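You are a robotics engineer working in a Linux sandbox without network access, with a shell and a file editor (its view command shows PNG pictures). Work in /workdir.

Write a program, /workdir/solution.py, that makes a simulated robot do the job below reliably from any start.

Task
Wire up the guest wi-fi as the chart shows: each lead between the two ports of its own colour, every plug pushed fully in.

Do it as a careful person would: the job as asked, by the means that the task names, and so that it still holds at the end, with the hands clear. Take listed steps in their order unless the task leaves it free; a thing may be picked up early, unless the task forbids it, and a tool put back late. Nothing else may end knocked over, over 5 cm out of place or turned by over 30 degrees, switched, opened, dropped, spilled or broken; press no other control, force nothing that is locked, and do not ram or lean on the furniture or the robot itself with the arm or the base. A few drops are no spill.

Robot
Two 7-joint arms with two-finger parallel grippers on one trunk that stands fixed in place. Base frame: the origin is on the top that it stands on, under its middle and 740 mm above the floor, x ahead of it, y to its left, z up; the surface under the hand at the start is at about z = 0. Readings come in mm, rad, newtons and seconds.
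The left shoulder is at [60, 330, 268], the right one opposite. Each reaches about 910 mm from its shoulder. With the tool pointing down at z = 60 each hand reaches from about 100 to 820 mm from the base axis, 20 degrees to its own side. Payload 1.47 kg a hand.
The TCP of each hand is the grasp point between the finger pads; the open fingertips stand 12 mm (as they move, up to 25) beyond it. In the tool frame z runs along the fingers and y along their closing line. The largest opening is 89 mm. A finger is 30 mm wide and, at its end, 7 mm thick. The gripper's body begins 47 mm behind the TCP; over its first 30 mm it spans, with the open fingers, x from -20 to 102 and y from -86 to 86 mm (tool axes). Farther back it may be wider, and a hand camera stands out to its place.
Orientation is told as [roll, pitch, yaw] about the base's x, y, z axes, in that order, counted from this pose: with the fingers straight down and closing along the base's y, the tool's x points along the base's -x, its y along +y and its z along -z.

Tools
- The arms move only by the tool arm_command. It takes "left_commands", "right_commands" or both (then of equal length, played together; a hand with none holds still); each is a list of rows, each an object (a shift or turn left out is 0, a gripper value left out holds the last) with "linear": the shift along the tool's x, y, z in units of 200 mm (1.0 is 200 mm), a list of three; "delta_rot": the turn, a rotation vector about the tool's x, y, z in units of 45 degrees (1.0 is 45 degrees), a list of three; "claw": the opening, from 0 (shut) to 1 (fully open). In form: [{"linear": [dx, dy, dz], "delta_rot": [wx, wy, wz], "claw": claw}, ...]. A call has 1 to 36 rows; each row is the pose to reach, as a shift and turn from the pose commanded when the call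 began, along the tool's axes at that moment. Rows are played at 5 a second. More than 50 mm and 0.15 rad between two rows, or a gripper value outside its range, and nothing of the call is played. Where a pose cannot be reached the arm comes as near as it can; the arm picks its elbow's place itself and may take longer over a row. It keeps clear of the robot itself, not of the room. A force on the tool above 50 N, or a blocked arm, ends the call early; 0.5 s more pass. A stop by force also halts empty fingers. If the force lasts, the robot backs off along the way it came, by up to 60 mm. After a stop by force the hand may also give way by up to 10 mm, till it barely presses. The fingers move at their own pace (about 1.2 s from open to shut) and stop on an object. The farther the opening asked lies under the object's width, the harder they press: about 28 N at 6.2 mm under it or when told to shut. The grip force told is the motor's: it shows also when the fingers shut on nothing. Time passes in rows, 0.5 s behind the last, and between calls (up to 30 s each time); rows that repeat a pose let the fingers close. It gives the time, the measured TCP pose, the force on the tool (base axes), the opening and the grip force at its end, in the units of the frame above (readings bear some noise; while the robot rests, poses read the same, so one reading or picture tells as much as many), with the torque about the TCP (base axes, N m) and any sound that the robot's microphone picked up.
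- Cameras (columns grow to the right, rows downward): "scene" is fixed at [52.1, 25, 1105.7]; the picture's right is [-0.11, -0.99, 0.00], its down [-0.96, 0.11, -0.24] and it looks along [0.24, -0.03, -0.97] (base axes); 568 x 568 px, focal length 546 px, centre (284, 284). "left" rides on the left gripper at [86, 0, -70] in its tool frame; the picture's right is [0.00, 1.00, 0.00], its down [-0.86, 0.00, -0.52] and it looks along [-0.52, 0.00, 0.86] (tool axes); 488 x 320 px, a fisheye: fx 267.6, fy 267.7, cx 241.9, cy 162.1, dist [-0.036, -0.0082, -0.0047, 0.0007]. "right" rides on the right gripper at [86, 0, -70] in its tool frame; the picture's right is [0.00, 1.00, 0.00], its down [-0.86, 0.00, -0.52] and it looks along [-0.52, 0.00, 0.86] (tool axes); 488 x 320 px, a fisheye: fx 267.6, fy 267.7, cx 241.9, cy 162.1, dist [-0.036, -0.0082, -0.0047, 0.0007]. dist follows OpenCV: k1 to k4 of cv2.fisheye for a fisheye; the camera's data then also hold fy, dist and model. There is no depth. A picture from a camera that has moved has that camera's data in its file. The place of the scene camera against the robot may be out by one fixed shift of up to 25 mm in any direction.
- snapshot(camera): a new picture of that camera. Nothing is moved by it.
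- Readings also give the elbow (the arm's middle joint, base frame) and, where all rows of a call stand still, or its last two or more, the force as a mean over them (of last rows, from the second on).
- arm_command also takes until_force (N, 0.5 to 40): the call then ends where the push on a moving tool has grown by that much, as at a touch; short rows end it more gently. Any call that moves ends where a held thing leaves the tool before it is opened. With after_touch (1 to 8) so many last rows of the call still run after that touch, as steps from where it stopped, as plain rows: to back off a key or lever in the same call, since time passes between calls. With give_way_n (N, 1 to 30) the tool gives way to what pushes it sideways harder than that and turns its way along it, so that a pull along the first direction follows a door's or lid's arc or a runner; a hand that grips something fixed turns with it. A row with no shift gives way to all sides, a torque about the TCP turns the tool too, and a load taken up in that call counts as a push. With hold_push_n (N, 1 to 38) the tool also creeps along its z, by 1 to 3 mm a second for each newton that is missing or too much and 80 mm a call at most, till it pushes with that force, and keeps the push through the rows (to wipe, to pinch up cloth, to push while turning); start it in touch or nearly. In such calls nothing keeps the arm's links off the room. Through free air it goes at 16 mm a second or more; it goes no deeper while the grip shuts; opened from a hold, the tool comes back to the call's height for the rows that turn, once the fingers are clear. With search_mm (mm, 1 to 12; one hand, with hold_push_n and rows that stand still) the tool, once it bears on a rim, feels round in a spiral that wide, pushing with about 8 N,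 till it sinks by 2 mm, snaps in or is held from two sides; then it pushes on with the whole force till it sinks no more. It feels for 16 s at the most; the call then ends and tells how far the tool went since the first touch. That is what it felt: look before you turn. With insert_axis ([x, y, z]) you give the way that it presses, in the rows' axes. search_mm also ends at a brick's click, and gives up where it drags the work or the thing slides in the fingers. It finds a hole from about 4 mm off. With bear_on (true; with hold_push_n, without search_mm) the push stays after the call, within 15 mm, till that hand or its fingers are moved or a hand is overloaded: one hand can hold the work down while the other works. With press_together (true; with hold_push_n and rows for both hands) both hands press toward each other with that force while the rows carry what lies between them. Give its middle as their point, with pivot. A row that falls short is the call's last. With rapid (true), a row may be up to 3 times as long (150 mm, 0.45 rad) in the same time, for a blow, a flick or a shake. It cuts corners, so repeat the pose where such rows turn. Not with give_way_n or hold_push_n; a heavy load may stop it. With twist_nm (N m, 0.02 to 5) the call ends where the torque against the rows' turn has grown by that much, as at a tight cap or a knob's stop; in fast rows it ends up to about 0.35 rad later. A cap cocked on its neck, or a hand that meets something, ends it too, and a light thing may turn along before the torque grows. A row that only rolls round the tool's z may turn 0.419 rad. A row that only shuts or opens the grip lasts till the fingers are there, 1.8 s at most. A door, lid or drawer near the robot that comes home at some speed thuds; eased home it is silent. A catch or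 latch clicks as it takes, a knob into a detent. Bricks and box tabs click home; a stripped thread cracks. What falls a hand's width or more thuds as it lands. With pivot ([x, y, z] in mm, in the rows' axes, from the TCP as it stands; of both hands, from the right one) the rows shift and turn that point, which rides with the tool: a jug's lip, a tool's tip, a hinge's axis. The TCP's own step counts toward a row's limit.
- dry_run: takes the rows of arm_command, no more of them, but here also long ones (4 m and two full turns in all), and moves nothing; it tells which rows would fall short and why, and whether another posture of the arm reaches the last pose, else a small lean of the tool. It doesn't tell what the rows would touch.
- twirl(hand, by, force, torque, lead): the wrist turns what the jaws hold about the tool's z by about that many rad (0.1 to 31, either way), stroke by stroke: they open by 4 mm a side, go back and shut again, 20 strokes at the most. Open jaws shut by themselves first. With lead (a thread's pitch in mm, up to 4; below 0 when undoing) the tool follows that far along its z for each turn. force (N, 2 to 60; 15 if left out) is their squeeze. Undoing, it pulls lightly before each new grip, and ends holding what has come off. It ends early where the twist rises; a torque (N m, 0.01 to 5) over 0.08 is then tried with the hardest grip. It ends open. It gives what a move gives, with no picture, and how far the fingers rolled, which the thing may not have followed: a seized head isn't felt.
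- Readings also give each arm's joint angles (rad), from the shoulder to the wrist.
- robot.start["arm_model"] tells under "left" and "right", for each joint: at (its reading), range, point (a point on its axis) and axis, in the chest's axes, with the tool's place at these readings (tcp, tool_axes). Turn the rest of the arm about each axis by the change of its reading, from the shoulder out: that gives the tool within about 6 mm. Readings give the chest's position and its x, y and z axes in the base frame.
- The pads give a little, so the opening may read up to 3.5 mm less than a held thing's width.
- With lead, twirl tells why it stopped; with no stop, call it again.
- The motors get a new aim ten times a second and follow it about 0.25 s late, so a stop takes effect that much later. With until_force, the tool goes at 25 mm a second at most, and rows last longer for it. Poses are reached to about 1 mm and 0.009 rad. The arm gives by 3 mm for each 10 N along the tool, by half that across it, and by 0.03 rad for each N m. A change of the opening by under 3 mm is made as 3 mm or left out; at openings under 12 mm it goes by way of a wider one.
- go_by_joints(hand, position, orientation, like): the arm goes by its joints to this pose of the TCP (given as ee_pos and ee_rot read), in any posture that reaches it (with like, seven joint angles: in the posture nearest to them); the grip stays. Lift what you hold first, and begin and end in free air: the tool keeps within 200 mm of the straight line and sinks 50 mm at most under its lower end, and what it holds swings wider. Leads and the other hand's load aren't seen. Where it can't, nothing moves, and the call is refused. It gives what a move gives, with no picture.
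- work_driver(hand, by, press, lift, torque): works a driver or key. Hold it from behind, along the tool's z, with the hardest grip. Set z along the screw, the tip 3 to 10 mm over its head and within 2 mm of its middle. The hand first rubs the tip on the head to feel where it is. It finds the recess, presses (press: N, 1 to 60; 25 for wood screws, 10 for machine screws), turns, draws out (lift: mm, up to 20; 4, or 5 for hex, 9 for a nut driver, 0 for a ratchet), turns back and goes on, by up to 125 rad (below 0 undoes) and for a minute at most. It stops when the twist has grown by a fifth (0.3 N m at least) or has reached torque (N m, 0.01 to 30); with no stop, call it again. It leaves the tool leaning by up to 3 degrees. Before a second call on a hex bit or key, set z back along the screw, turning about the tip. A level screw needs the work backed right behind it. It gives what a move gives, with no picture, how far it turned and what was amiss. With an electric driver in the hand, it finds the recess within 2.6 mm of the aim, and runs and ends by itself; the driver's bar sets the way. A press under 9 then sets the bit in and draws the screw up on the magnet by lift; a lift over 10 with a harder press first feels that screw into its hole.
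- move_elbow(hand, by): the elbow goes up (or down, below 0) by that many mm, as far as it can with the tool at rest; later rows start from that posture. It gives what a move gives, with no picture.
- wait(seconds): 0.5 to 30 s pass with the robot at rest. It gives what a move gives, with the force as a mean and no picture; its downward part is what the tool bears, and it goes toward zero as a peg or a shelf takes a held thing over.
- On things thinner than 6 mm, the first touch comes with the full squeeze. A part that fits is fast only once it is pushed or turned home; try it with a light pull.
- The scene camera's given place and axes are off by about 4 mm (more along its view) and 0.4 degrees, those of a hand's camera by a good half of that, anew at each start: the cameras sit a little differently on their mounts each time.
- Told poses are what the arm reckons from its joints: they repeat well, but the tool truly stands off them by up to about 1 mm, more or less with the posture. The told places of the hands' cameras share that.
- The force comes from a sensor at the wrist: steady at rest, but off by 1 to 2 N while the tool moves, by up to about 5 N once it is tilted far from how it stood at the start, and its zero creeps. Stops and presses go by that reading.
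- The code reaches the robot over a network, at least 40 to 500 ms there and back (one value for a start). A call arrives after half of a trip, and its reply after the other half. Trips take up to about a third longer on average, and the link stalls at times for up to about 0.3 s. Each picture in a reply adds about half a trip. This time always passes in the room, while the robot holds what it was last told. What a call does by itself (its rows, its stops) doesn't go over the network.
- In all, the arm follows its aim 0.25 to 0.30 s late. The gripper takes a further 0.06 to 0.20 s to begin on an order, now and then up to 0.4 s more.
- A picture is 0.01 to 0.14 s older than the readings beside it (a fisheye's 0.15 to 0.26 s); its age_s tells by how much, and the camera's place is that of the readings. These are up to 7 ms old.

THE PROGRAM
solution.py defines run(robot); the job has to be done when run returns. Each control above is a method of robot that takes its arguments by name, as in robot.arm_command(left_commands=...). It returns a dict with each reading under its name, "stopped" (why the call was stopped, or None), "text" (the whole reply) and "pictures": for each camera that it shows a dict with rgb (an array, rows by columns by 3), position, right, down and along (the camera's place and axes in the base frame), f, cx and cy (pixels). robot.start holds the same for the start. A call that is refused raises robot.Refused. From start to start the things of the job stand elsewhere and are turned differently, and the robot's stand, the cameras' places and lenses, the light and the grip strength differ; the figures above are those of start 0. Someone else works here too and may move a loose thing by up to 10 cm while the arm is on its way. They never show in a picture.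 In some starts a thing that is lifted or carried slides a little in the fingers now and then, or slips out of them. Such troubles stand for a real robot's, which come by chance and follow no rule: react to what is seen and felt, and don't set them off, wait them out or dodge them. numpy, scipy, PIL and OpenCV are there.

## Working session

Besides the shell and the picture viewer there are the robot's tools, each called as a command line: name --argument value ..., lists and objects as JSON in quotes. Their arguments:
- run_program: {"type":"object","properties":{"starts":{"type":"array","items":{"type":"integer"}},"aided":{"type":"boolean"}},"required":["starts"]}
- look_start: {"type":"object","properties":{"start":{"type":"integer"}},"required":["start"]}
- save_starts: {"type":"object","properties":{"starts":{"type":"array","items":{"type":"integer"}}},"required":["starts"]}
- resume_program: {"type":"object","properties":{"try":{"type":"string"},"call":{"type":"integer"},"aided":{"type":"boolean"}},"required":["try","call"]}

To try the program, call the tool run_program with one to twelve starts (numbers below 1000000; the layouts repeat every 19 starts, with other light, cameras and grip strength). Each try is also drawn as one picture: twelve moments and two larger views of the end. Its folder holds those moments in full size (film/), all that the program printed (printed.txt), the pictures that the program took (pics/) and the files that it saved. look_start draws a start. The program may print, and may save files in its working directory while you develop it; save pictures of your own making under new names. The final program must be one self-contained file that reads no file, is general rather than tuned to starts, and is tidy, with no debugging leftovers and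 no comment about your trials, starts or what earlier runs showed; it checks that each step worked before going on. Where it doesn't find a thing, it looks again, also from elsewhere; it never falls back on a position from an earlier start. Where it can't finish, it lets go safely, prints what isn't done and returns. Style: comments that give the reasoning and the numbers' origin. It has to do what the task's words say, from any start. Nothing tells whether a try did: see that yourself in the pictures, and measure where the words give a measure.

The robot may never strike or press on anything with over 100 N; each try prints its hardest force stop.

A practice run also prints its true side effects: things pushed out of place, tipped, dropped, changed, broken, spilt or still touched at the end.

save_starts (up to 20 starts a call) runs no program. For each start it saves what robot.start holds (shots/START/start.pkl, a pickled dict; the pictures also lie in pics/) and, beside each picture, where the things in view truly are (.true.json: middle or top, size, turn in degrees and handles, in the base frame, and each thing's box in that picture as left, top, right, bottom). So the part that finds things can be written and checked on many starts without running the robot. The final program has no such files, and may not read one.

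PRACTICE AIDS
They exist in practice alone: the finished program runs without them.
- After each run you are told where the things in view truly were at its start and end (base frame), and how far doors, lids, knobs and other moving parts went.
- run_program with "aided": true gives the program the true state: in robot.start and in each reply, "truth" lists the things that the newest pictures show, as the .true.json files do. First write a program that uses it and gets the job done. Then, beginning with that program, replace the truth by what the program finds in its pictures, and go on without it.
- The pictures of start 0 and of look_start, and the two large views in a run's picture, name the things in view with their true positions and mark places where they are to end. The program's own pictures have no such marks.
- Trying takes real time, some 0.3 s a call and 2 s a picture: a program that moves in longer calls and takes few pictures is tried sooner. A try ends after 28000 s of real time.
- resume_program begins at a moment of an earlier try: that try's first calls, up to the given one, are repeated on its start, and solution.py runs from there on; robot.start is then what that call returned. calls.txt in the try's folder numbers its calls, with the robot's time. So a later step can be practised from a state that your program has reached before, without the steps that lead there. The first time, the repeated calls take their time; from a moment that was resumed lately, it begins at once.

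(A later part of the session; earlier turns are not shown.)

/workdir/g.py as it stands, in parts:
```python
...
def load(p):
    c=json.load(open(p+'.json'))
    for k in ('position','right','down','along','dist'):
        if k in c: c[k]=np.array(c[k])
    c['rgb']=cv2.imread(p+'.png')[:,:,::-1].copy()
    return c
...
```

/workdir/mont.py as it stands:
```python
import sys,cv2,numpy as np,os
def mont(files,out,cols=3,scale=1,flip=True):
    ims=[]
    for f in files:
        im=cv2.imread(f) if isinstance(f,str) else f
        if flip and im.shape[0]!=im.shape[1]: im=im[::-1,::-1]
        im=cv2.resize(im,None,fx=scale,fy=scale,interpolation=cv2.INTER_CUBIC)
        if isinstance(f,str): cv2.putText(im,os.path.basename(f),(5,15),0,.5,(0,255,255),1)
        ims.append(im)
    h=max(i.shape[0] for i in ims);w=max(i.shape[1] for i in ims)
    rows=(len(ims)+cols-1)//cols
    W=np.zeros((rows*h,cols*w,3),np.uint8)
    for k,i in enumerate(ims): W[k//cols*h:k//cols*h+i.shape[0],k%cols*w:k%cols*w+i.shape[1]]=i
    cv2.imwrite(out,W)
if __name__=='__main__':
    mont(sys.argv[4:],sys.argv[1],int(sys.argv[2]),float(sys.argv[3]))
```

View /workdir/view/a.png

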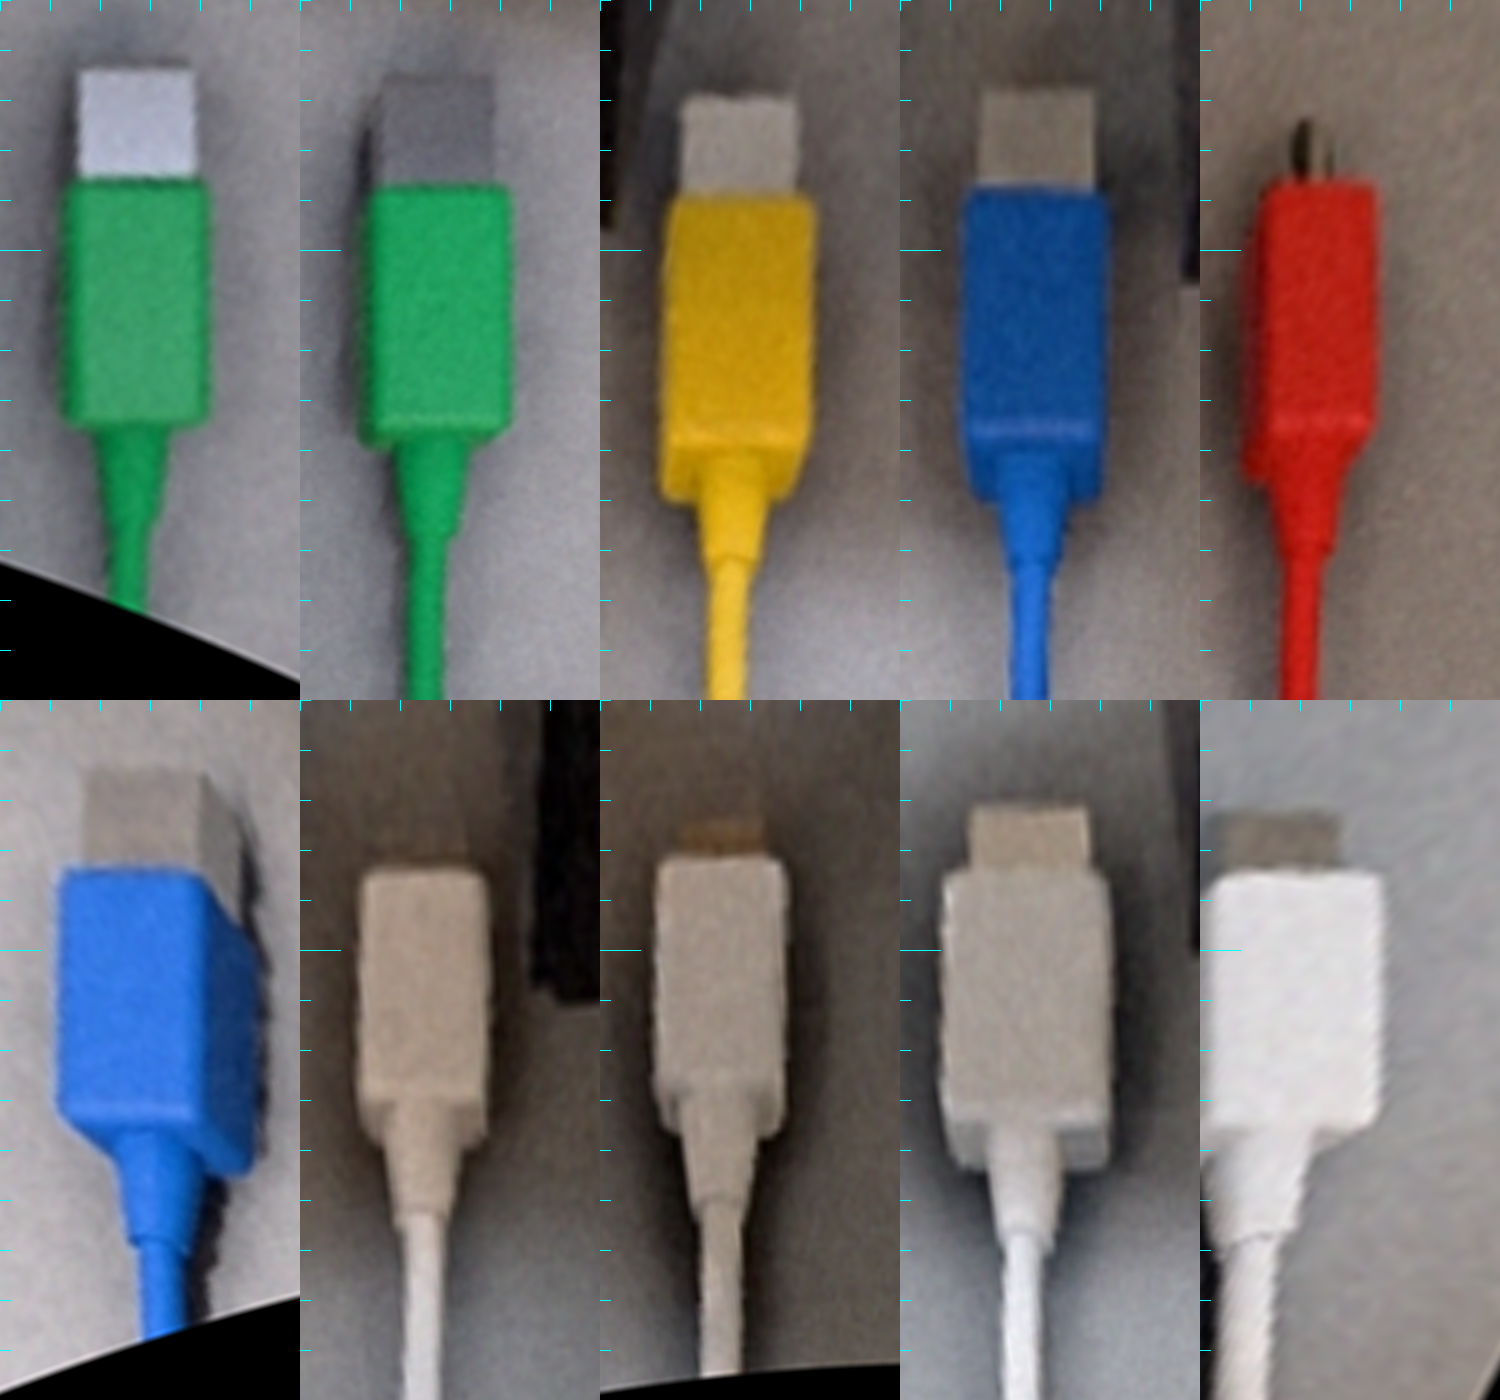

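```bash
cd /workdir; cat > base.py <<'EOF'
import numpy as np, pickle
from scipy.spatial.transform import Rotation as Rot
R0=np.diag([-1.,1,-1])
def rot(rpy): return Rot.from_euler('xyz',rpy).as_matrix()@R0
LOG=[]
class Arm:
    def __init__(s,robot,h):
        s.r=robot;s.h=h;s.st=robot.start;s.p=np.array(s.st[h+'_ee_pos']);s.R=rot(s.st[h+'_ee_rot'])
    def move(s,p,rpy=(0,0,0),claw=None,step=40,hold=2,tag='',**kw):
        h=s.h;Rb=rot(rpy);p=np.array(p,float)
        d=s.R.T@(p-s.p); w=Rot.from_matrix(s.R.T@Rb).as_rotvec()
        n=max(1,int(np.ceil(np.linalg.norm(d)/step)),int(np.ceil(np.linalg.norm(w)/.12)))
        rows=[]
        for i in range(1,n+1):
            r=dict(linear=list(d*i/n/200),delta_rot=list(w*i/n/(np.pi/4)))
            if claw is not None: r['claw']=claw
            rows.append(r)
        rows+= [rows[-1]]*hold
        st=s.st=s.r.arm_command(**{h+'_commands':rows},**kw)
        if st['stopped'] or 'hold_push_n' in kw: s.p=np.array(st[h+'_ee_pos']);s.R=rot(st[h+'_ee_rot'])
        else: s.p=p;s.R=Rb
        extra=[l for l in st['text'].split('\n') if not l.startswith(('left','right','chest','time'))]
        print(tag,h[0],p.round(1),np.round(rpy,3),'->',(np.array(st[h+'_ee_pos'])-p).round(1),st[h+'_ee_rot'],'F',st.get(h+'_mean force',st[h+'_wrist_force']),'T',st[h+'_torque'],'w',st[h+'_width'],st[h+'_finger_force'],st['time_s'],extra)
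        return st
    def snap(s,cam=None):
        r=s.r.snapshot(camera=cam or s.h);LOG.append((s.st,r));return r
EOF
cat base.py > solution.py; cat >> solution.py <<'EOF'
def run(robot):
    A={h:Arm(robot,h) for h in ('left','right')}
    A['right'].move((330,-330,300))
    truth=robot.start['truth']
    def plug(col,near):
        T=[t for t in A['left'].snap('scene')['truth'] if t['name']==col+' plug']
        print(T)
        return min(T,key=lambda t:np.hypot(t['centre'][0]-near[0],t['centre'][1]-near[1]))
    print(truth[:2] if isinstance(truth,list) else truth.keys())
    for h,c,yaw,port,hz,tip in [('left',(318,316),17,(416,280.4,49.3),6.5,12),('left',(307,133),13,(416,101,49.3),6.5,12),('right',(333,-211),-8,(416,-293,49.8),6,10),('right',(350,-486),-6,(416,-372.7,49.8),5,10)]:
        a=A[h];yaw=np.radians(yaw);f=np.array([np.cos(yaw),np.sin(yaw)])
        back=19
        g=np.array(c)+f*(7-back)
        a.move((*g,150),(0,0,yaw),claw=.33)
        a.move((*g,60),(0,0,yaw))
        a.move((*g,26.8),(0,0,yaw),step=15)
        a.snap()
        a.move((*g,26.8),(0,0,yaw),claw=0,tag='grip')
        a.snap()
        z=port[2]+26.8-hz
        a.move((*g,z),(0,0,yaw),step=20)
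        x0=port[0]-back-tip
        a.move((x0-10,port[1],z),step=20)
        print([t for t in a.snap()['truth'] if 'plug' in t['name']])
        for dx in np.arange(-2,tip+9,2):
            st=a.move((x0+dx,port[1],z),tag='push %d'%dx,hold=3)
            if st[h+'_wrist_force'][0]<-32 or st['stopped']: break
        print([t for t in a.snap()['truth'] if 'plug' in t['name']])
        x=st[h+'_ee_pos'][0]
        a.move((x,port[1],z),tag='relax')
        a.move((x,port[1],z),claw=.3,tag='open')
        a.move((x-10,port[1],z+40))
        print([t for t in a.snap()['truth'] if 'plug' in t['name']])
        a.move((330,port[1],200))
        a.snap()
        if c==(307,133): a.move((300,330,300))
    pickle.dump(LOG,open('log.pkl','wb'))
EOF
```

```text
(no output)
```

run_program --starts '[0]' --aided true

```text
start 0: the program ran to its end; ended at 147 s after 111 calls; force stops 0; side effects: none; picture: runs/004_start0/film.png
truly, at the start (base frame, mm): green lead middle [206.0, 345.0, 3.0]; green plug middle [282.0, 431.0, 7.0], turned -73.0 degrees; green plug middle [318.0, 316.0, 7.0], turned -73.0 degrees; yellow lead middle [198.0, 171.0, 3.0]; yellow plug middle [281.0, 251.0, 7.0], turned -77.0 degrees; yellow plug middle [307.0, 133.0, 7.0], turned -77.0 degrees; blue lead middle [249.0, -83.0, 4.0]; blue plug middle [355.0, -17.0, 7.0], turned -92.0 degrees; blue plug middle [349.0, -157.0, 7.0], turned -92.0 degrees; red lead middle [238.0, -118.0, 3.0]; red plug middle [361.0, -55.0, 6.0], turned -97.0 degrees; red plug middle [333.0, -211.0, 6.0], turned -98.0 degrees; white lead middle [257.0, -410.0, 3.0]; white plug middle [364.0, -357.0, 5.0], turned -96.0 degrees; white plug middle [350.0, -486.0, 5.0], turned -96.0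 degrees
truly, at the end (base frame, mm): green lead middle [266.0, 313.0, 17.0]; green plug middle [286.0, 431.0, 7.0], turned -48.0 degrees; green plug middle [404.0, 280.0, 49.0], turned -90.0 degrees; yellow lead middle [270.0, 131.0, 17.0]; yellow plug middle [286.0, 251.0, 7.0], turned -46.0 degrees; yellow plug middle [408.0, 100.0, 50.0], turned -90.0 degrees; blue lead middle [284.0, -140.0, 4.0]; blue plug middle [354.0, -18.0, 7.0], turned -58.0 degrees; blue plug middle [390.0, -154.0, 7.0], turned -52.0 degrees; red lead middle [285.0, -190.0, 16.0]; red plug middle [360.0, -57.0, 6.0], turned -69.0 degrees; red plug middle [407.0, -295.0, 50.0], turned -90.0 degrees; white lead middle [283.0, -356.0, 3.0]; white plug middle [364.0, -354.0, 5.0], turned -126.0 degrees; white plug middle [393.0, -374.0, 5.0], turned -72.0 degrees
3.0, 56.0]}, {'name': 'white plug', 'centre': [363.0, -354.0, 5.0], 'size': [13.0, 9.0, 30.0], 'yaw': -126.0, 'tilt': 90, 'foot_top_z': [0.0, 9.0]}, {'name': 'white plug', 'centre': [397.0, -372.0, 45.0], 'size': [17.0, 10.0, 35.0], 'yaw': -90.0, 'tilt': 92, 'foot_top_z': [40.0, 51.0]}]
relax r [ 386.7 -372.7   71.6] [0 0 0] -> [-0.9  0.2 -0.7] [0.0, 0.002, 0.002] F [-2.89, 0.63, -1.08] T [-0.06, 0.07, -0.01] w 16.7 27.8 141.5 ['hardest press of base, trunk or arm so far: 135 N', 'stops so far: 1']
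open r [ 386.7 -372.7   71.6] [0 0 0] -> [-0.2  0.2 -0.2] [0.0, 0.002, 0.002] F [-0.55, 0.38, -0.32] T [-0.04, 0.01, -0.02] w 26.7 0.0 143.1 ['hardest press of base, trunk or arm so far: 135 N', 'stops so far: 1']
 r [ 376.7 -372.7  111.6] [0 0 0] -> [-0.6 -0.2 -0.2] [0.0, 0.002, 0.002] F [-0.24, 0.27, 0.2] T [-0.04, 0.03, -0.03] w 26.7 0.2 144.6 ['hardest press of base, trunk or arm so far: 135 N', 'stops so far: 1']
[{'name': 'green plug', 'centre': [286.0, 431.0, 7.0], 'size': [15.0, 13.0, 39.0], 'yaw': -48.0, 'tilt': 90, 'foot_top_z': [0.0, 13.0]}, {'name': 'green plug', 'centre': [404.0, 280.0, 49.0], 'size': [15.0, 13.0, 39.0], 'yaw': -90.0, 'tilt': 92, 'foot_top_z': [42.0, 57.0]}, {'name': 'yellow plug', 'centre': [286.0, 251.0, 7.0], 'size': [15.0, 13.0, 39.0], 'yaw': -46.0, 'tilt': 90, 'foot_top_z': [0.0, 13.0]}, {'name': 'yellow plug', 'centre': [408.0, 100.0, 50.0], 'size': [15.0, 13.0, 39.0], 'yaw': -90.0, 'tilt': 90, 'foot_top_z': [43.0, 57.0]}, {'name': 'blue plug', 'centre': [354.0, -18.0, 7.0], 'size': [15.0, 13.0, 39.0], 'yaw': -58.0, 'tilt': 90, 'foot_top_z': [0.0, 13.0]}, {'name': 'blue plug', 'centre': [390.0, -154.0, 7.0], 'size': [15.0, 13.0, 39.0], 'yaw': -52.0, 'tilt': 90, 'foot_top_z': [0.0, 13.0]}, {'name': 'red plug', 'centre': [360.0, -57.0, 6.0], 'size': [12.0, 12.0, 36.0], 'yaw': -69.0, 'tilt': 90, 'foot_top_z': [0.0, 12.0]}, {'name': 'red plug', 'centre': [407.0, -295.0, 50.0], 'size': [12.0, 12.0, 36.0], 'yaw': -90.0, 'tilt': 91, 'foot_top_z': [43.0, 56.0]}, {'name': 'white plug', 'centre': [364.0, -354.0, 5.0], 'size': [13.0, 9.0, 30.0], 'yaw': -126.0, 'tilt': 90, 'foot_top_z': [0.0, 9.0]}, {'name': 'white plug', 'centre': [393.0, -374.0, 5.0], 'size': [17.0, 10.0, 35.0], 'yaw': -72.0, 'tilt': 90, 'foot_top_z': [0.0, 10.0]}]
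 r [ 330.  -372.7  200. ] [0 0 0] -> [-0.6  0.2 -0.3] [0.0, 0.002, 0.002] F [-0.5, 0.34, 0.27] T [-0.05, 0.04, -0.02] w 26.7 0.1 146.5 ['hardest press of base, trunk or arm so far: 135 N', 'stops so far: 1']
```

```bash
cd /workdir; grep -v "^\[{" runs/004_start0/printed.txt | cut -c1-260 | sed "s/, 'stops so far: 1'//; s/hardest press of base, trunk or arm so far/HP/"
```

```text
 r [ 330. -330.  300.] [0 0 0] -> [-0.4 -0.1 -0.1] [0.0, 0.0, 0.0] F [-0.09, -0.38, -0.17] T [-0.01, 0.0, -0.01] w 88.7 0.1 2.2 []
 l [306.5 312.5 150. ] [0.    0.    0.297] -> [-0.1 -0.7  0.2] [-0.003, -0.002, 0.297] F [0.19, 0.29, -0.43] T [0.0, 0.0, 0.0] w 29.1 0.0 4.7 []
 l [306.5 312.5  60. ] [0.    0.    0.297] -> [-0.3  0.6  0.4] [-0.003, -0.002, 0.295] F [0.4, -0.19, -0.43] T [0.03, 0.01, 0.0] w 29.1 0.1 6.4 []
 l [306.5 312.5  26.8] [0.    0.    0.297] -> [-0.1  0.5  0.5] [-0.003, -0.002, 0.295] F [0.21, -0.03, -0.2] T [0.02, 0.0, 0.0] w 29.1 0.0 8.1 []
grip l [306.5 312.5  26.8] [0.    0.    0.297] -> [-0.1  0.4  0.5] [-0.003, -0.002, 0.295] F [0.15, -0.02, 0.06] T [0.0, -0.01, 0.01] w 14.9 27.7 10.1 []
 l [306.5 312.5  69.6] [0.    0.    0.297] -> [-0.6  0.4 -0.1] [-0.003, -0.002, 0.297] F [-0.15, 0.1, -0.17] T [0.01, 0.01, 0.0] w 14.9 27.6 12.0 []
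 l [375.  280.4  69.6] [0 0 0] -> [0.2 0.4 0.5] [0.0, -0.003, 0.0] F [0.15, -0.2, -0.25] T [-0.03, -0.01, 0.0] w 14.9 28.2 13.9 []
push -2 l [383.  280.4  69.6] [0 0 0] -> [0.  0.4 0.4] [0.0, -0.003, 0.0] F [0.01, -0.07, -0.39] T [0.02, 0.01, 0.01] w 14.9 27.9 15.7 []
push 0 l [385.  280.4  69.6] [0 0 0] -> [-0.2  0.2  0.1] [0.0, -0.003, 0.0] F [-0.1, 0.04, -0.29] T [-0.02, -0.01, 0.01] w 14.9 28.5 17.1 []
push 2 l [387.  280.4  69.6] [0 0 0] -> [-0.6 -0.1  0.8] [0.0, -0.003, 0.002] F [-3.25, -0.02, 3.01] T [-0.01, -0.02, 0.01] w 14.9 27.8 18.6 []
push 4 l [389.  280.4  69.6] [0 0 0] -> [-1.6 -0.3  0.8] [0.0, -0.002, 0.0] F [-6.8, -1.04, 5.54] T [-0.02, -0.02, -0.02] w 14.9 27.3 20.1 []
push 6 l [391.  280.4  69.6] [0 0 0] -> [-3.  -0.2  1. ] [0.0, 0.0, -0.001] F [-9.93, -0.68, 7.36] T [-0.05, 0.0, -0.02] w 14.9 28.1 21.6 []
push 8 l [393.  280.4  69.6] [0 0 0] -> [-2.3 -0.1  0.9] [0.002, 0.0, -0.001] F [-8.88, -0.34, 7.03] T [-0.02, -0.05, -0.01] w 14.9 27.9 23.1 []
push 10 l [395.  280.4  69.6] [0 0 0] -> [-3.8 -0.1  0.9] [0.002, 0.002, -0.001] F [-12.14, -0.27, 9.39] T [-0.01, -0.01, 0.0] w 14.9 27.4 24.6 []
push 12 l [397.  280.4  69.6] [0 0 0] -> [-4.8  0.   0.8] [0.001, 0.003, 0.0] F [-15.61, 0.12, 11.52] T [-0.02, 0.0, 0.0] w 14.9 27.9 26.0 []
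push 14 l [399.  280.4  69.6] [0 0 0] -> [-6.6 -0.1  0.4] [0.003, 0.009, 0.0] F [-20.04, 0.59, 13.44] T [-0.01, 0.05, 0.01] w 14.9 27.8 27.5 []
push 16 l [401.  280.4  69.6] [0 0 0] -> [-8.4 -0.1  0.4] [0.003, 0.012, -0.002] F [-21.58, 0.91, 12.81] T [0.0, 0.09, 0.02] w 14.9 28.1 29.0 []
push 18 l [403.  280.4  69.6] [0 0 0] -> [-10.1  -0.2   0.2] [0.003, 0.017, -0.004] F [-25.22, -0.27, 13.92] T [-0.06, 0.2, -0.01] w 14.9 27.9 30.4 []
push 20 l [405.  280.4  69.6] [0 0 0] -> [-11.3  -0.2  -0.5] [0.004, 0.024, -0.003] F [-29.19, -1.01, 16.05] T [-0.04, 0.33, -0.03] w 14.9 28.2 31.9 []
relax l [393.7 280.4  69.6] [0 0 0] -> [-0.4 -0.2 -1. ] [0.001, 0.004, -0.002] F [1.35, -1.21, -4.68] T [0.05, 0.23, -0.08] w 14.9 28.3 33.3 []
open l [393.7 280.4  69.6] [0 0 0] -> [-0.4 -0.2 -1. ] [0.001, 0.005, -0.002] F [-0.1, 0.06, -0.04] T [-0.01, -0.02, -0.01] w 26.7 0.0 35.2 []
 l [383.7 280.4 109.6] [0 0 0] -> [0.  0.6 0. ] [0.0, -0.002, -0.002] F [-0.28, 0.21, 0.09] T [-0.01, 0.01, 0.01] w 26.7 0.1 36.7 []
 l [330.  280.4 200. ] [0 0 0] -> [-0.2  0.7  0.1] [0.0, -0.002, 0.0] F [-0.77, 0.3, 0.29] T [0.0, 0.03, 0.0] w 26.7 0.1 38.6 []
 l [295.3 130.3 150. ] [0.    0.    0.227] -> [-0.6 -0.  -0.3] [0.002, 0.0, 0.225] F [-0.15, -0.52, -0.24] T [-0.04, 0.01, 0.01] w 30.1 0.0 40.9 []
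 l [295.3 130.3  60. ] [0.    0.    0.227] -> [-0.3  1.1 -0.4] [0.002, 0.002, 0.227] F [0.24, -0.16, -0.35] T [-0.01, 0.03, 0.01] w 30.1 0.2 42.5 []
 l [295.3 130.3  26.8] [0.    0.    0.227] -> [-0.4  0.9 -0.2] [0.002, 0.002, 0.225] F [0.09, -0.1, 0.01] T [0.02, -0.01, 0.01] w 30.1 0.1 44.2 []
grip l [295.3 130.3  26.8] [0.    0.    0.227] -> [-0.3  0.9 -0.1] [0.002, 0.002, 0.225] F [-0.05, -0.08, 0.15] T [0.02, -0.01, 0.01] w 15.2 27.7 46.5 []
 l [295.3 130.3  69.6] [0.    0.    0.227] -> [ 0.2  0.2 -0.1] [0.002, 0.0, 0.225] F [-0.05, 0.1, -0.18] T [0.01, 0.01, 0.01] w 15.2 27.7 48.3 []
 l [375.  101.   69.6] [0 0 0] -> [ 0.4 -0.4  0.8] [0.003, 0.0, -0.004] F [0.09, 0.09, -0.36] T [-0.03, -0.02, 0.01] w 15.2 27.9 50.4 []
push -2 l [383.  101.   69.6] [0 0 0] -> [-0.6  0.2  0. ] [0.003, 0.002, -0.004] F [-0.02, 0.11, -0.53] T [0.0, -0.01, 0.01] w 15.2 28.2 52.1 []
push 0 l [385.  101.   69.6] [0 0 0] -> [-0.4 -0.3 -0.2] [0.003, 0.002, -0.004] F [-0.54, -0.57, -0.41] T [-0.01, -0.01, -0.02] w 15.2 27.8 53.6 []
push 2 l [387.  101.   69.6] [0 0 0] -> [-1.1 -0.5  0.6] [0.002, 0.002, -0.007] F [-3.02, -1.57, 1.91] T [-0.07, 0.0, -0.04] w 15.2 27.9 55.1 []
push 4 l [389.  101.   69.6] [0 0 0] -> [-1.5 -0.6  0.3] [0.003, 0.003, -0.007] F [-5.13, -0.74, 3.67] T [-0.01, -0.03, -0.01] w 15.2 27.8 56.5 []
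push 6 l [391.  101.   69.6] [0 0 0] -> [-1.7 -0.6  0.6] [0.004, 0.002, -0.005] F [-4.39, -0.74, 3.34] T [0.0, -0.04, -0.01] w 15.2 27.7 58.0 []
push 8 l [393.  101.   69.6] [0 0 0] -> [-2.5 -0.5  0.5] [0.004, 0.005, -0.005] F [-7.26, -0.47, 4.88] T [0.0, -0.03, 0.01] w 15.2 27.9 59.5 []
push 10 l [395.  101.   69.6] [0 0 0] -> [-3.9 -0.7  0.7] [0.005, 0.007, -0.005] F [-9.54, -0.13, 6.11] T [0.01, -0.02, 0.01] w 15.2 27.7 61.0 []
push 12 l [397.  101.   69.6] [0 0 0] -> [-4.7 -0.8  0.8] [0.007, 0.009, -0.007] F [-12.03, 0.61, 7.42] T [0.0, -0.01, 0.03] w 15.2 28.1 62.5 []
push 14 l [399.  101.   69.6] [0 0 0] -> [-3.  -0.5  0.6] [0.005, 0.005, -0.003] F [-10.12, -0.09, 6.0] T [0.02, 0.0, 0.01] w 15.2 27.3 63.9 ['heard: snap']
push 16 l [401.  101.   69.6] [0 0 0] -> [-4.5 -0.6  0.6] [0.007, 0.007, -0.004] F [-11.8, 0.59, 7.29] T [0.04, -0.02, 0.07] w 15.2 27.8 65.4 []
push 18 l [403.  101.   69.6] [0 0 0] -> [-6.5 -0.6  0.6] [0.007, 0.007, -0.004] F [-15.3, -0.52, 8.39] T [0.03, -0.04, 0.12] w 15.2 28.0 66.9 []
push 20 l [405.  101.   69.6] [0 0 0] -> [-8.6 -0.7  0.6] [0.009, 0.01, -0.006] F [-19.55, 0.32, 10.51] T [0.03, 0.02, 0.13] w 15.2 28.0 68.4 []
relax l [396.4 101.   69.6] [0 0 0] -> [-0.2 -0.6  0.4] [0.002, 0.0, -0.003] F [-2.1, -1.81, 1.9] T [-0.02, 0.0, -0.07] w 15.2 27.9 69.8 []
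open l [396.4 101.   69.6] [0 0 0] -> [-0.3 -0.1 -0.3] [0.002, 0.0, -0.003] F [-0.48, -0.41, 0.1] T [-0.02, -0.04, 0.0] w 26.7 0.1 71.5 []
 l [386.4 101.  109.6] [0 0 0] -> [ 0.5  0.1 -0.2] [0.002, 0.0, -0.003] F [-0.24, 0.28, -0.01] T [-0.02, 0.02, 0.0] w 26.7 0.1 73.0 []
 l [330. 101. 200.] [0 0 0] -> [ 0.3 -0.1  0.3] [0.002, 0.0, -0.003] F [-0.55, 0.31, 0.06] T [-0.03, 0.01, 0.01] w 26.7 0.1 74.8 []
 l [300. 330. 300.] [0 0 0] -> [  5.8 -30.7 -12.1] [-0.005, -0.008, 0.0] F [-0.2, -0.3, -0.2] T [0.04, -0.02, 0.0] w 26.7 0.0 78.1 ['the left forearm leant on something, up to 135 N', 'HP: 135 N', 'sto
 r [ 321.1 -209.3  150. ] [ 0.    0.   -0.14] -> [-0.7 -0.1  0.3] [-0.002, 0.0, -0.141] F [0.06, 0.68, -0.38] T [-0.02, -0.03, -0.01] w 29.1 0.0 80.2 ['the left forearm leant on something, up to 15 N', 'HP: 135 N', 'stop
 r [ 321.1 -209.3   60. ] [ 0.    0.   -0.14] -> [-0.7 -0.5  0.4] [-0.002, 0.0, -0.141] F [0.29, 0.37, -0.25] T [-0.01, 0.01, -0.02] w 29.1 0.1 81.8 ['HP: 135 N']
 r [ 321.1 -209.3   26.8] [ 0.    0.   -0.14] -> [-0.2 -0.1  0.4] [0.0, 0.0, -0.141] F [0.02, 0.31, -0.19] T [-0.05, -0.03, -0.01] w 29.1 0.0 83.5 ['HP: 135 N']
grip r [ 321.1 -209.3   26.8] [ 0.    0.   -0.14] -> [-0.3 -0.1  0.4] [0.0, 0.0, -0.141] F [-0.11, 0.22, -0.08] T [-0.04, -0.01, -0.01] w 12.1 28.2 85.6 ['HP: 135 N']
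 r [ 321.1 -209.3   70.6] [ 0.    0.   -0.14] -> [-0.4 -0.2  0.1] [0.0, 0.0, -0.141] F [-0.37, 0.11, 0.02] T [-0.04, -0.01, -0.02] w 12.1 27.8 87.5 ['HP: 135 N']
 r [ 377.  -293.    70.6] [0 0 0] -> [-0.3 -0.3  0.3] [-0.004, -0.004, -0.002] F [-0.02, 0.23, -0.17] T [-0.07, 0.02, -0.02] w 12.1 28.0 89.8 ['HP: 135 N']
push -2 r [ 385.  -293.    70.6] [0 0 0] -> [-0.8  0.   0.3] [-0.004, -0.004, -0.002] F [-0.1, 0.43, -0.05] T [-0.05, -0.01, -0.03] w 12.1 27.5 91.5 ['HP: 135 N']
push 0 r [ 387.  -293.    70.6] [0 0 0] -> [-0.7 -1.3  0.5] [-0.005, -0.004, -0.007] F [-1.4, -1.33, 0.78] T [-0.11, 0.0, -0.12] w 12.1 27.9 93.0 ['HP: 135 N']
push 2 r [ 389.  -293.    70.6] [0 0 0] -> [-1.6 -1.6  0.3] [-0.002, 0.0, -0.007] F [-4.86, -4.81, 3.6] T [-0.15, -0.01, -0.16] w 12.1 27.7 94.5 ['HP: 135 N']
push 4 r [ 391.  -293.    70.6] [0 0 0] -> [-3.2 -1.7  0.4] [-0.002, 0.003, -0.007] F [-8.26, -4.73, 5.9] T [-0.17, 0.01, -0.16] w 12.1 27.4 96.0 ['HP: 135 N']
push 6 r [ 393.  -293.    70.6] [0 0 0] -> [-3.6 -1.7  0.5] [-0.002, 0.002, -0.007] F [-10.18, -4.48, 8.38] T [-0.18, -0.03, -0.15] w 12.1 28.1 97.5 ['HP: 135 N']
push 8 r [ 395.  -293.    70.6] [0 0 0] -> [-5.2 -1.8  0.6] [-0.003, 0.007, -0.005] F [-12.66, -4.36, 8.26] T [-0.16, 0.02, -0.15] w 12.1 27.7 98.9 ['HP: 135 N']
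push 10 r [ 397.  -293.    70.6] [0 0 0] -> [-4.8 -1.7  0.7] [-0.002, 0.006, -0.007] F [-11.57, -4.7, 7.66] T [-0.15, 0.04, -0.15] w 12.1 28.4 100.4 ['HP: 135 N']
push 12 r [ 399.  -293.    70.6] [0 0 0] -> [-4.7 -1.8  0.5] [-0.002, 0.005, -0.004] F [-13.03, -4.29, 9.82] T [-0.13, -0.01, -0.12] w 12.1 28.2 101.9 ['heard: snap', 'HP: 135 N']
push 14 r [ 401.  -293.    70.6] [0 0 0] -> [-6.6 -1.7  0.6] [-0.005, 0.009, -0.003] F [-17.18, -6.06, 10.78] T [-0.17, -0.04, -0.09] w 12.1 27.8 103.3 ['HP: 135 N']
push 16 r [ 403.  -293.    70.6] [0 0 0] -> [-8.4 -1.8  0.4] [-0.005, 0.014, -0.004] F [-20.85, -5.36, 12.97] T [-0.16, 0.04, -0.09] w 12.1 28.5 104.8 ['HP: 135 N']
push 18 r [ 405.  -293.    70.6] [0 0 0] -> [-10.2  -1.8   0.4] [-0.005, 0.021, -0.003] F [-24.87, -5.06, 15.44] T [-0.16, 0.17, -0.05] w 12.1 27.6 106.3 ['HP: 135 N']
relax r [ 394.8 -293.    70.6] [0 0 0] -> [-0.6 -1.8  0. ] [-0.002, 0.002, -0.005] F [-2.25, -5.36, 0.83] T [-0.16, 0.04, -0.09] w 12.1 28.1 107.8 ['HP: 135 N']
open r [ 394.8 -293.    70.6] [0 0 0] -> [-0.4 -1.6 -0.1] [-0.003, 0.002, -0.005] F [-0.45, 0.01, 0.02] T [-0.03, -0.03, -0.03] w 26.7 0.0 109.9 ['HP: 135 N']
 r [ 384.8 -293.   110.6] [0 0 0] -> [-0.3  0.2 -0.1] [-0.002, 0.002, 0.002] F [-0.49, 0.45, 0.24] T [-0.08, 0.01, -0.02] w 26.7 0.1 111.4 ['HP: 135 N']
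 r [ 330. -293.  200.] [0 0 0] -> [-1.  -0.2  0.1] [-0.003, 0.0, 0.003] F [-0.73, 0.22, 0.35] T [-0.03, 0.0, -0.01] w 26.7 0.0 113.2 ['HP: 135 N']
 r [ 338.1 -484.7  150. ] [ 0.     0.    -0.105] -> [-0.4 -0.2 -0.3] [0.003, 0.002, -0.099] F [0.06, -0.26, -0.17] T [-0.06, 0.01, -0.03] w 30.1 0.1 115.5 ['HP: 135 N']
 r [ 338.1 -484.7   60. ] [ 0.     0.    -0.105] -> [-1.1  0.3  0.3] [0.003, 0.002, -0.099] F [0.21, 0.2, -0.49] T [-0.04, 0.02, -0.01] w 30.1 0.0 117.2 ['HP: 135 N']
 r [ 338.1 -484.7   26.8] [ 0.     0.    -0.105] -> [-0.6  0.   0. ] [0.003, 0.002, -0.099] F [0.05, 0.46, -0.12] T [-0.07, 0.01, -0.02] w 30.1 0.0 118.9 ['HP: 135 N']
grip r [ 338.1 -484.7   26.8] [ 0.     0.    -0.105] -> [-0.6  0.1  0. ] [0.003, 0.002, -0.108] F [-0.08, 0.5, 0.16] T [-0.06, -0.01, -0.02] w 16.7 27.6 120.9 ['HP: 135 N']
 r [ 338.1 -484.7   71.6] [ 0.     0.    -0.105] -> [-0.2 -0.2  0.3] [0.003, 0.002, -0.108] F [-0.18, 0.41, 0.0] T [-0.06, 0.0, -0.02] w 16.7 28.2 122.8 ['HP: 135 N']
 r [ 377.  -372.7   71.6] [0 0 0] -> [-0.3  0.1 -0.3] [0.003, 0.0, 0.0] F [-0.03, 0.39, -0.22] T [-0.02, -0.02, -0.02] w 16.7 27.8 125.1 ['HP: 135 N']
push -2 r [ 385.  -372.7   71.6] [0 0 0] -> [-0.4  0.   0.3] [0.005, 0.0, 0.0] F [-0.29, 0.32, -0.11] T [-0.04, -0.01, -0.01] w 16.7 28.1 126.7 ['HP: 135 N']
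push 0 r [ 387.  -372.7   71.6] [0 0 0] -> [-2.3  0.2 -0.6] [0.004, 0.005, 0.002] F [-4.4, 0.39, 0.98] T [-0.05, 0.05, 0.01] w 16.7 27.6 128.2 ['HP: 135 N']
push 2 r [ 389.  -372.7   71.6] [0 0 0] -> [-4.3  0.3 -1.3] [0.005, 0.01, 0.002] F [-8.33, 0.48, 2.13] T [-0.05, 0.1, 0.03] w 16.7 27.7 129.7 ['HP: 135 N']
push 4 r [ 391.  -372.7   71.6] [0 0 0] -> [-6.1  0.7 -1.9] [0.004, 0.016, 0.002] F [-11.74, 0.34, 2.32] T [-0.05, 0.19, 0.04] w 16.7 27.7 131.2 ['HP: 135 N']
push 6 r [ 393.  -372.7   71.6] [0 0 0] -> [-8.   0.7 -1.9] [0.005, 0.019, 0.003] F [-16.94, 0.21, 5.06] T [-0.03, 0.21, 0.05] w 16.7 27.4 132.6 ['HP: 135 N']
push 8 r [ 395.  -372.7   71.6] [0 0 0] -> [-9.7  0.6 -2.8] [0.0, 0.025, 0.002] F [-22.13, -0.11, 6.96] T [-0.08, 0.25, -0.03] w 16.7 28.0 134.1 ['HP: 135 N']
push 10 r [ 397.  -372.7   71.6] [0 0 0] -> [-11.5   0.7  -2.7] [-0.002, 0.03, 0.002] F [-26.22, -1.36, 7.88] T [-0.08, 0.33, -0.02] w 16.7 28.4 135.6 ['HP: 135 N']
push 12 r [ 399.  -372.7   71.6] [0 0 0] -> [-13.2   0.8  -3.3] [-0.001, 0.035, 0.0] F [-30.11, -1.37, 9.0] T [-0.1, 0.38, -0.03] w 16.7 28.1 137.1 ['HP: 135 N']
push 14 r [ 401.  -372.7   71.6] [0 0 0] -> [-14.8   0.9  -3.8] [-0.002, 0.04, 0.0] F [-31.83, -1.41, 9.16] T [-0.1, 0.45, -0.02] w 16.7 27.7 138.5 ['HP: 135 N']
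push 16 r [ 403.  -372.7   71.6] [0 0 0] -> [-16.3   0.9  -4.9] [-0.002, 0.044, 0.0] F [-33.47, -0.56, 8.21] T [-0.1, 0.47, -0.04] w 16.7 27.9 140.0 ['HP: 135 N']
relax r [ 386.7 -372.7   71.6] [0 0 0] -> [-0.9  0.2 -0.7] [0.0, 0.002, 0.002] F [-2.89, 0.63, -1.08] T [-0.06, 0.07, -0.01] w 16.7 27.8 141.5 ['HP: 135 N']
open r [ 386.7 -372.7   71.6] [0 0 0] -> [-0.2  0.2 -0.2] [0.0, 0.002, 0.002] F [-0.55, 0.38, -0.32] T [-0.04, 0.01, -0.02] w 26.7 0.0 143.1 ['HP: 135 N']
 r [ 376.7 -372.7  111.6] [0 0 0] -> [-0.6 -0.2 -0.2] [0.0, 0.002, 0.002] F [-0.24, 0.27, 0.2] T [-0.04, 0.03, -0.03] w 26.7 0.2 144.6 ['HP: 135 N']
 r [ 330.  -372.7  200. ] [0 0 0] -> [-0.6  0.2 -0.3] [0.0, 0.002, 0.002] F [-0.5, 0.34, 0.27] T [-0.05, 0.04, -0.02] w 26.7 0.1 146.5 ['HP: 135 N']
```

View /workdir/runs/004_start0/film.png

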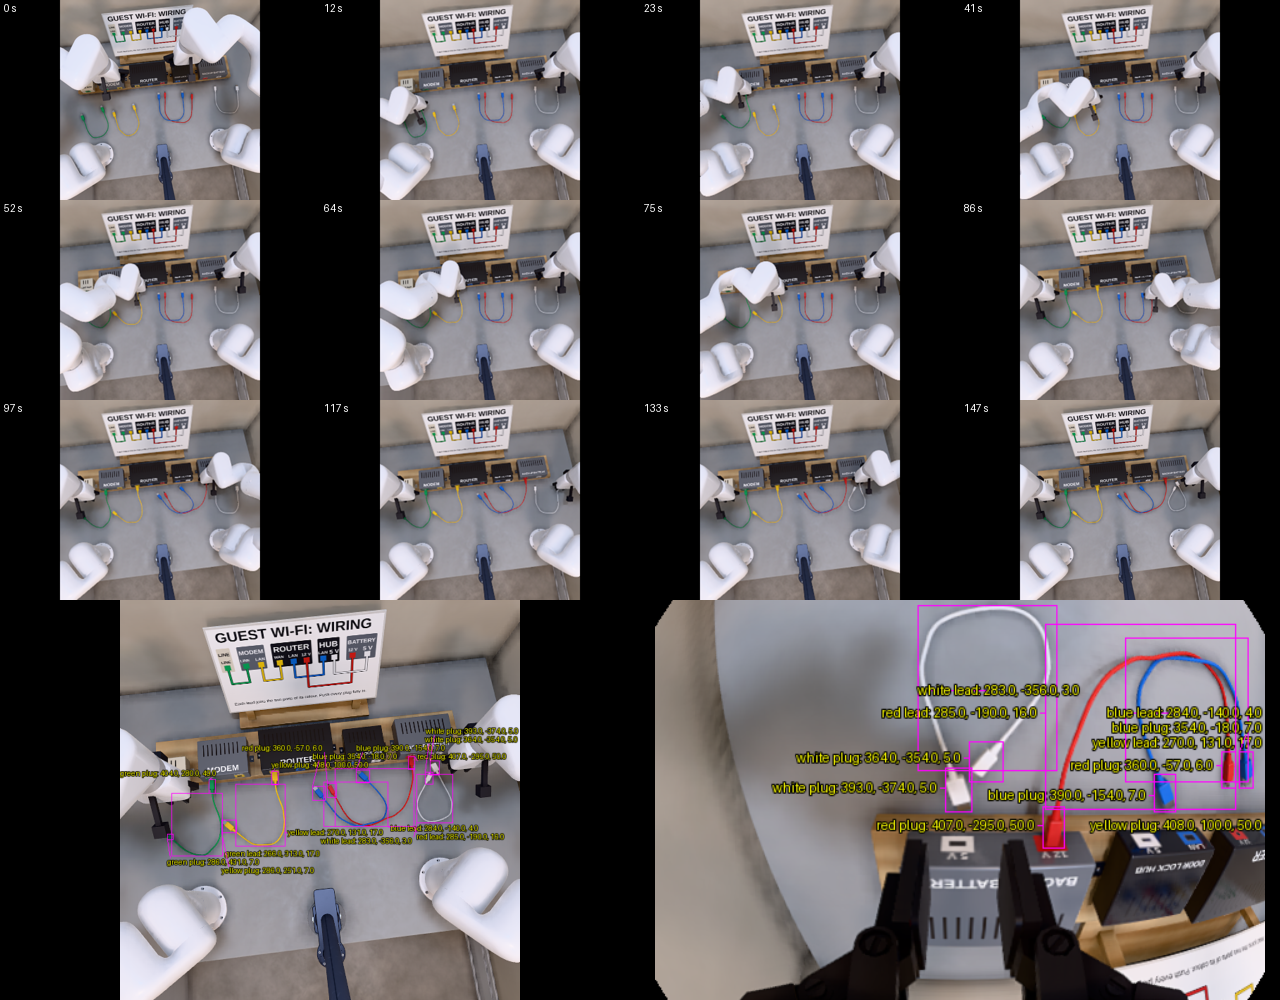

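```bash
cd /workdir; grep -n "leant" runs/004_start0/printed.txt | cut -c1-700; ls runs/004_start0/film; python3 - <<'EOF'
import pickle
L=pickle.load(open('runs/004_start0/log.pkl','rb'))
for st,r in L:
    print(st['time_s'],st['left_ee_pos'],st['left_joint angles'],st['left_elbow'],'|',st['right_ee_pos'],st['right_joint angles'],st['right_elbow'])
EOF
python3 mont.py view/a.png 2 1.5 runs/004_start0/film/06* runs/004_start0/film/07*
```

```text
53: l [300. 330. 300.] [0 0 0] -> [  5.8 -30.7 -12.1] [-0.005, -0.008, 0.0] F [-0.2, -0.3, -0.2] T [0.04, -0.02, 0.0] w 26.7 0.0 78.1 ['the left forearm leant on something, up to 135 N', 'hardest press of base, trunk or arm so far: 135 N', 'stops so far: 1', 'stopped in row 8 (left hand): the arm was blocked; the commanded pose is now the measured one']
54: r [ 321.1 -209.3  150. ] [ 0.    0.   -0.14] -> [-0.7 -0.1  0.3] [-0.002, 0.0, -0.141] F [0.06, 0.68, -0.38] T [-0.02, -0.03, -0.01] w 29.1 0.0 80.2 ['the left forearm leant on something, up to 15 N', 'hardest press of base, trunk or arm so far: 135 N', 'stops so far: 1']
00_0s.png
01_12s.png
02_23s.png
03_41s.png
04_52s.png
05_64s.png
06_75s.png
07_86s.png
08_97s.png
09_117s.png
10_133s.png
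11_147s.png
8.1 [306.4, 313.0, 27.3] [0.81, -0.379, -0.962, 2.995, -0.719, 0.473, -2.3] [35.9, 418.0, 551.1] | [329.5, -330.1, 299.8] [0.78, -0.883, -0.517, 2.429, -0.391, 1.531, -2.69] [-61.9, -487.0, 489.0]
10.1 [306.4, 312.9, 27.3] [0.81, -0.379, -0.962, 2.995, -0.719, 0.473, -2.3] [35.9, 418.0, 551.1] | [329.5, -330.0, 299.8] [0.78, -0.883, -0.517, 2.429, -0.391, 1.531, -2.69] [-61.9, -487.0, 489.0]
13.9 [375.2, 280.8, 70.1] [1.1, -0.339, -1.023, 2.754, -0.508, 0.627, -2.618] [67.1, 413.9, 553.1] | [329.5, -330.1, 299.8] [0.78, -0.883, -0.517, 2.429, -0.391, 1.531, -2.69] [-61.9, -487.0, 489.0]
31.9 [393.7, 280.2, 69.1] [1.216, -0.241, -1.117, 2.677, -0.374, 0.63, -2.723] [88.1, 390.9, 558.2] | [329.5, -330.1, 299.9] [0.78, -0.883, -0.517, 2.429, -0.391, 1.531, -2.69] [-61.9, -487.0, 489.0]
36.7 [383.7, 281.0, 109.6] [1.049, -0.454, -0.934, 2.688, -0.511, 0.805, -2.604] [46.0, 438.0, 545.0] | [329.5, -330.0, 299.9] [0.78, -0.883, -0.517, 2.429, -0.391, 1.531, -2.69] [-61.9, -487.0, 489.0]
38.6 [329.8, 281.1, 200.1] [0.899, -0.841, -0.623, 2.684, -0.48, 1.232, -2.52] [-33.9, 497.9, 494.9] | [329.5, -329.9, 299.9] [0.78, -0.883, -0.517, 2.429, -0.391, 1.531, -2.69] [-61.9, -487.0, 489.0]
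44.2 [294.9, 131.2, 26.6] [1.189, -0.07, -0.508, 2.826, -0.093, 0.38, -2.149] [93.1, 316.0, 564.0] | [329.5, -330.0, 299.8] [0.78, -0.883, -0.517, 2.429, -0.391, 1.531, -2.69] [-61.9, -487.0, 489.0]
46.5 [295.0, 131.2, 26.7] [1.189, -0.07, -0.506, 2.826, -0.093, 0.38, -2.149] [93.1, 316.0, 564.0] | [329.5, -330.0, 299.8] [0.78, -0.883, -0.517, 2.429, -0.391, 1.531, -2.69] [-61.9, -487.0, 489.0]
50.4 [375.4, 100.6, 70.4] [1.237, 0.033, -0.606, 2.529, 0.03, 0.588, -2.538] [105.1, 290.1, 559.1] | [329.5, -330.0, 299.8] [0.78, -0.883, -0.517, 2.429, -0.391, 1.531, -2.69] [-61.9, -487.0, 489.0]
68.4 [396.4, 100.3, 70.2] [1.204, 0.099, -0.599, 2.454, 0.096, 0.62, -2.618] [113.9, 272.8, 555.0] | [329.5, -330.1, 299.9] [0.78, -0.883, -0.517, 2.429, -0.391, 1.531, -2.69] [-61.9, -487.0, 489.0]
73.0 [386.9, 101.1, 109.4] [1.204, -0.054, -0.593, 2.466, -0.047, 0.721, -2.498] [96.9, 315.0, 562.9] | [329.5, -330.0, 299.9] [0.78, -0.883, -0.517, 2.429, -0.391, 1.531, -2.69] [-61.9, -487.0, 489.0]
74.8 [330.3, 100.9, 200.3] [1.232, -0.408, -0.49, 2.477, -0.22, 1.04, -2.257] [58.8, 408.0, 555.1] | [329.5, -330.0, 299.9] [0.78, -0.883, -0.517, 2.429, -0.391, 1.531, -2.69] [-61.9, -487.0, 489.0]
83.5 [305.9, 299.0, 288.0] [0.935, -1.002, -0.515, 2.51, -0.429, 1.56, -2.503] [-51.1, 524.0, 464.0] | [320.9, -209.4, 27.2] [0.981, -0.148, -0.607, 2.892, -0.23, 0.38, -2.407] [85.1, -346.9, 563.9]
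85.6 [305.9, 298.9, 288.0] [0.935, -1.002, -0.515, 2.51, -0.429, 1.559, -2.503] [-51.1, 524.0, 464.0] | [320.8, -209.4, 27.2] [0.981, -0.148, -0.607, 2.894, -0.23, 0.38, -2.407] [85.1, -346.9, 563.9]
89.8 [305.9, 298.9, 288.0] [0.935, -1.002, -0.515, 2.51, -0.429, 1.559, -2.503] [-51.1, 524.0, 464.0] | [376.7, -293.3, 70.9] [0.846, -0.269, -0.785, 2.766, -0.349, 0.592, -2.768] [60.2, -386.0, 559.9]
106.3 [305.8, 299.0, 288.0] [0.935, -1.002, -0.515, 2.51, -0.429, 1.559, -2.503] [-51.1, 524.0, 464.0] | [394.8, -294.8, 71.0] [0.906, -0.18, -0.833, 2.69, -0.237, 0.609, -2.859] [79.9, -368.0, 562.9]
111.4 [305.9, 298.9, 288.0] [0.935, -1.002, -0.515, 2.51, -0.429, 1.559, -2.503] [-51.1, 524.0, 464.0] | [384.5, -292.8, 110.5] [0.819, -0.377, -0.731, 2.698, -0.367, 0.764, -2.751] [36.9, -406.1, 555.0]
113.2 [305.9, 298.9, 288.0] [0.935, -1.002, -0.515, 2.51, -0.429, 1.559, -2.503] [-51.1, 524.0, 464.0] | [329.0, -293.2, 200.1] [0.714, -0.789, -0.506, 2.698, -0.382, 1.192, -2.656] [-55.9, -464.0, 507.0]
118.9 [305.9, 298.9, 288.0] [0.935, -1.002, -0.515, 2.51, -0.429, 1.559, -2.503] [-51.1, 524.0, 464.0] | [337.5, -484.7, 26.8] [0.934, -0.515, -1.609, 2.719, -0.962, 0.642, -2.868] [15.2, -478.9, 522.1]
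120.9 [305.9, 298.9, 288.0] [0.935, -1.002, -0.515, 2.51, -0.429, 1.559, -2.503] [-51.1, 524.0, 464.0] | [337.5, -484.6, 26.8] [0.934, -0.513, -1.609, 2.719, -0.958, 0.641, -2.861] [16.2, -477.8, 522.0]
125.1 [305.9, 299.0, 288.0] [0.935, -1.002, -0.515, 2.51, -0.429, 1.559, -2.503] [-51.1, 524.0, 464.0] | [376.7, -372.6, 71.3] [1.018, -0.506, -1.25, 2.724, -0.742, 0.738, -2.735] [35.0, -463.8, 532.0]
140.0 [305.9, 299.0, 288.0] [0.935, -1.002, -0.515, 2.51, -0.429, 1.559, -2.503] [-51.1, 524.0, 464.0] | [386.7, -371.8, 66.7] [1.15, -0.438, -1.347, 2.665, -0.67, 0.747, -2.77] [60.2, -455.0, 538.0]
144.6 [305.9, 298.9, 288.0] [0.935, -1.002, -0.515, 2.51, -0.429, 1.559, -2.503] [-51.1, 524.0, 464.0] | [376.1, -372.9, 111.4] [0.916, -0.627, -1.082, 2.688, -0.709, 0.92, -2.737] [4.1, -479.0, 520.2]
146.5 [305.9, 298.9, 288.0] [0.935, -1.002, -0.515, 2.51, -0.429, 1.559, -2.503] [-51.1, 524.0, 464.0] | [329.4, -372.5, 199.7] [0.726, -0.942, -0.742, 2.67, -0.599, 1.318, -2.74] [-76.9, -499.0, 471.1]
```

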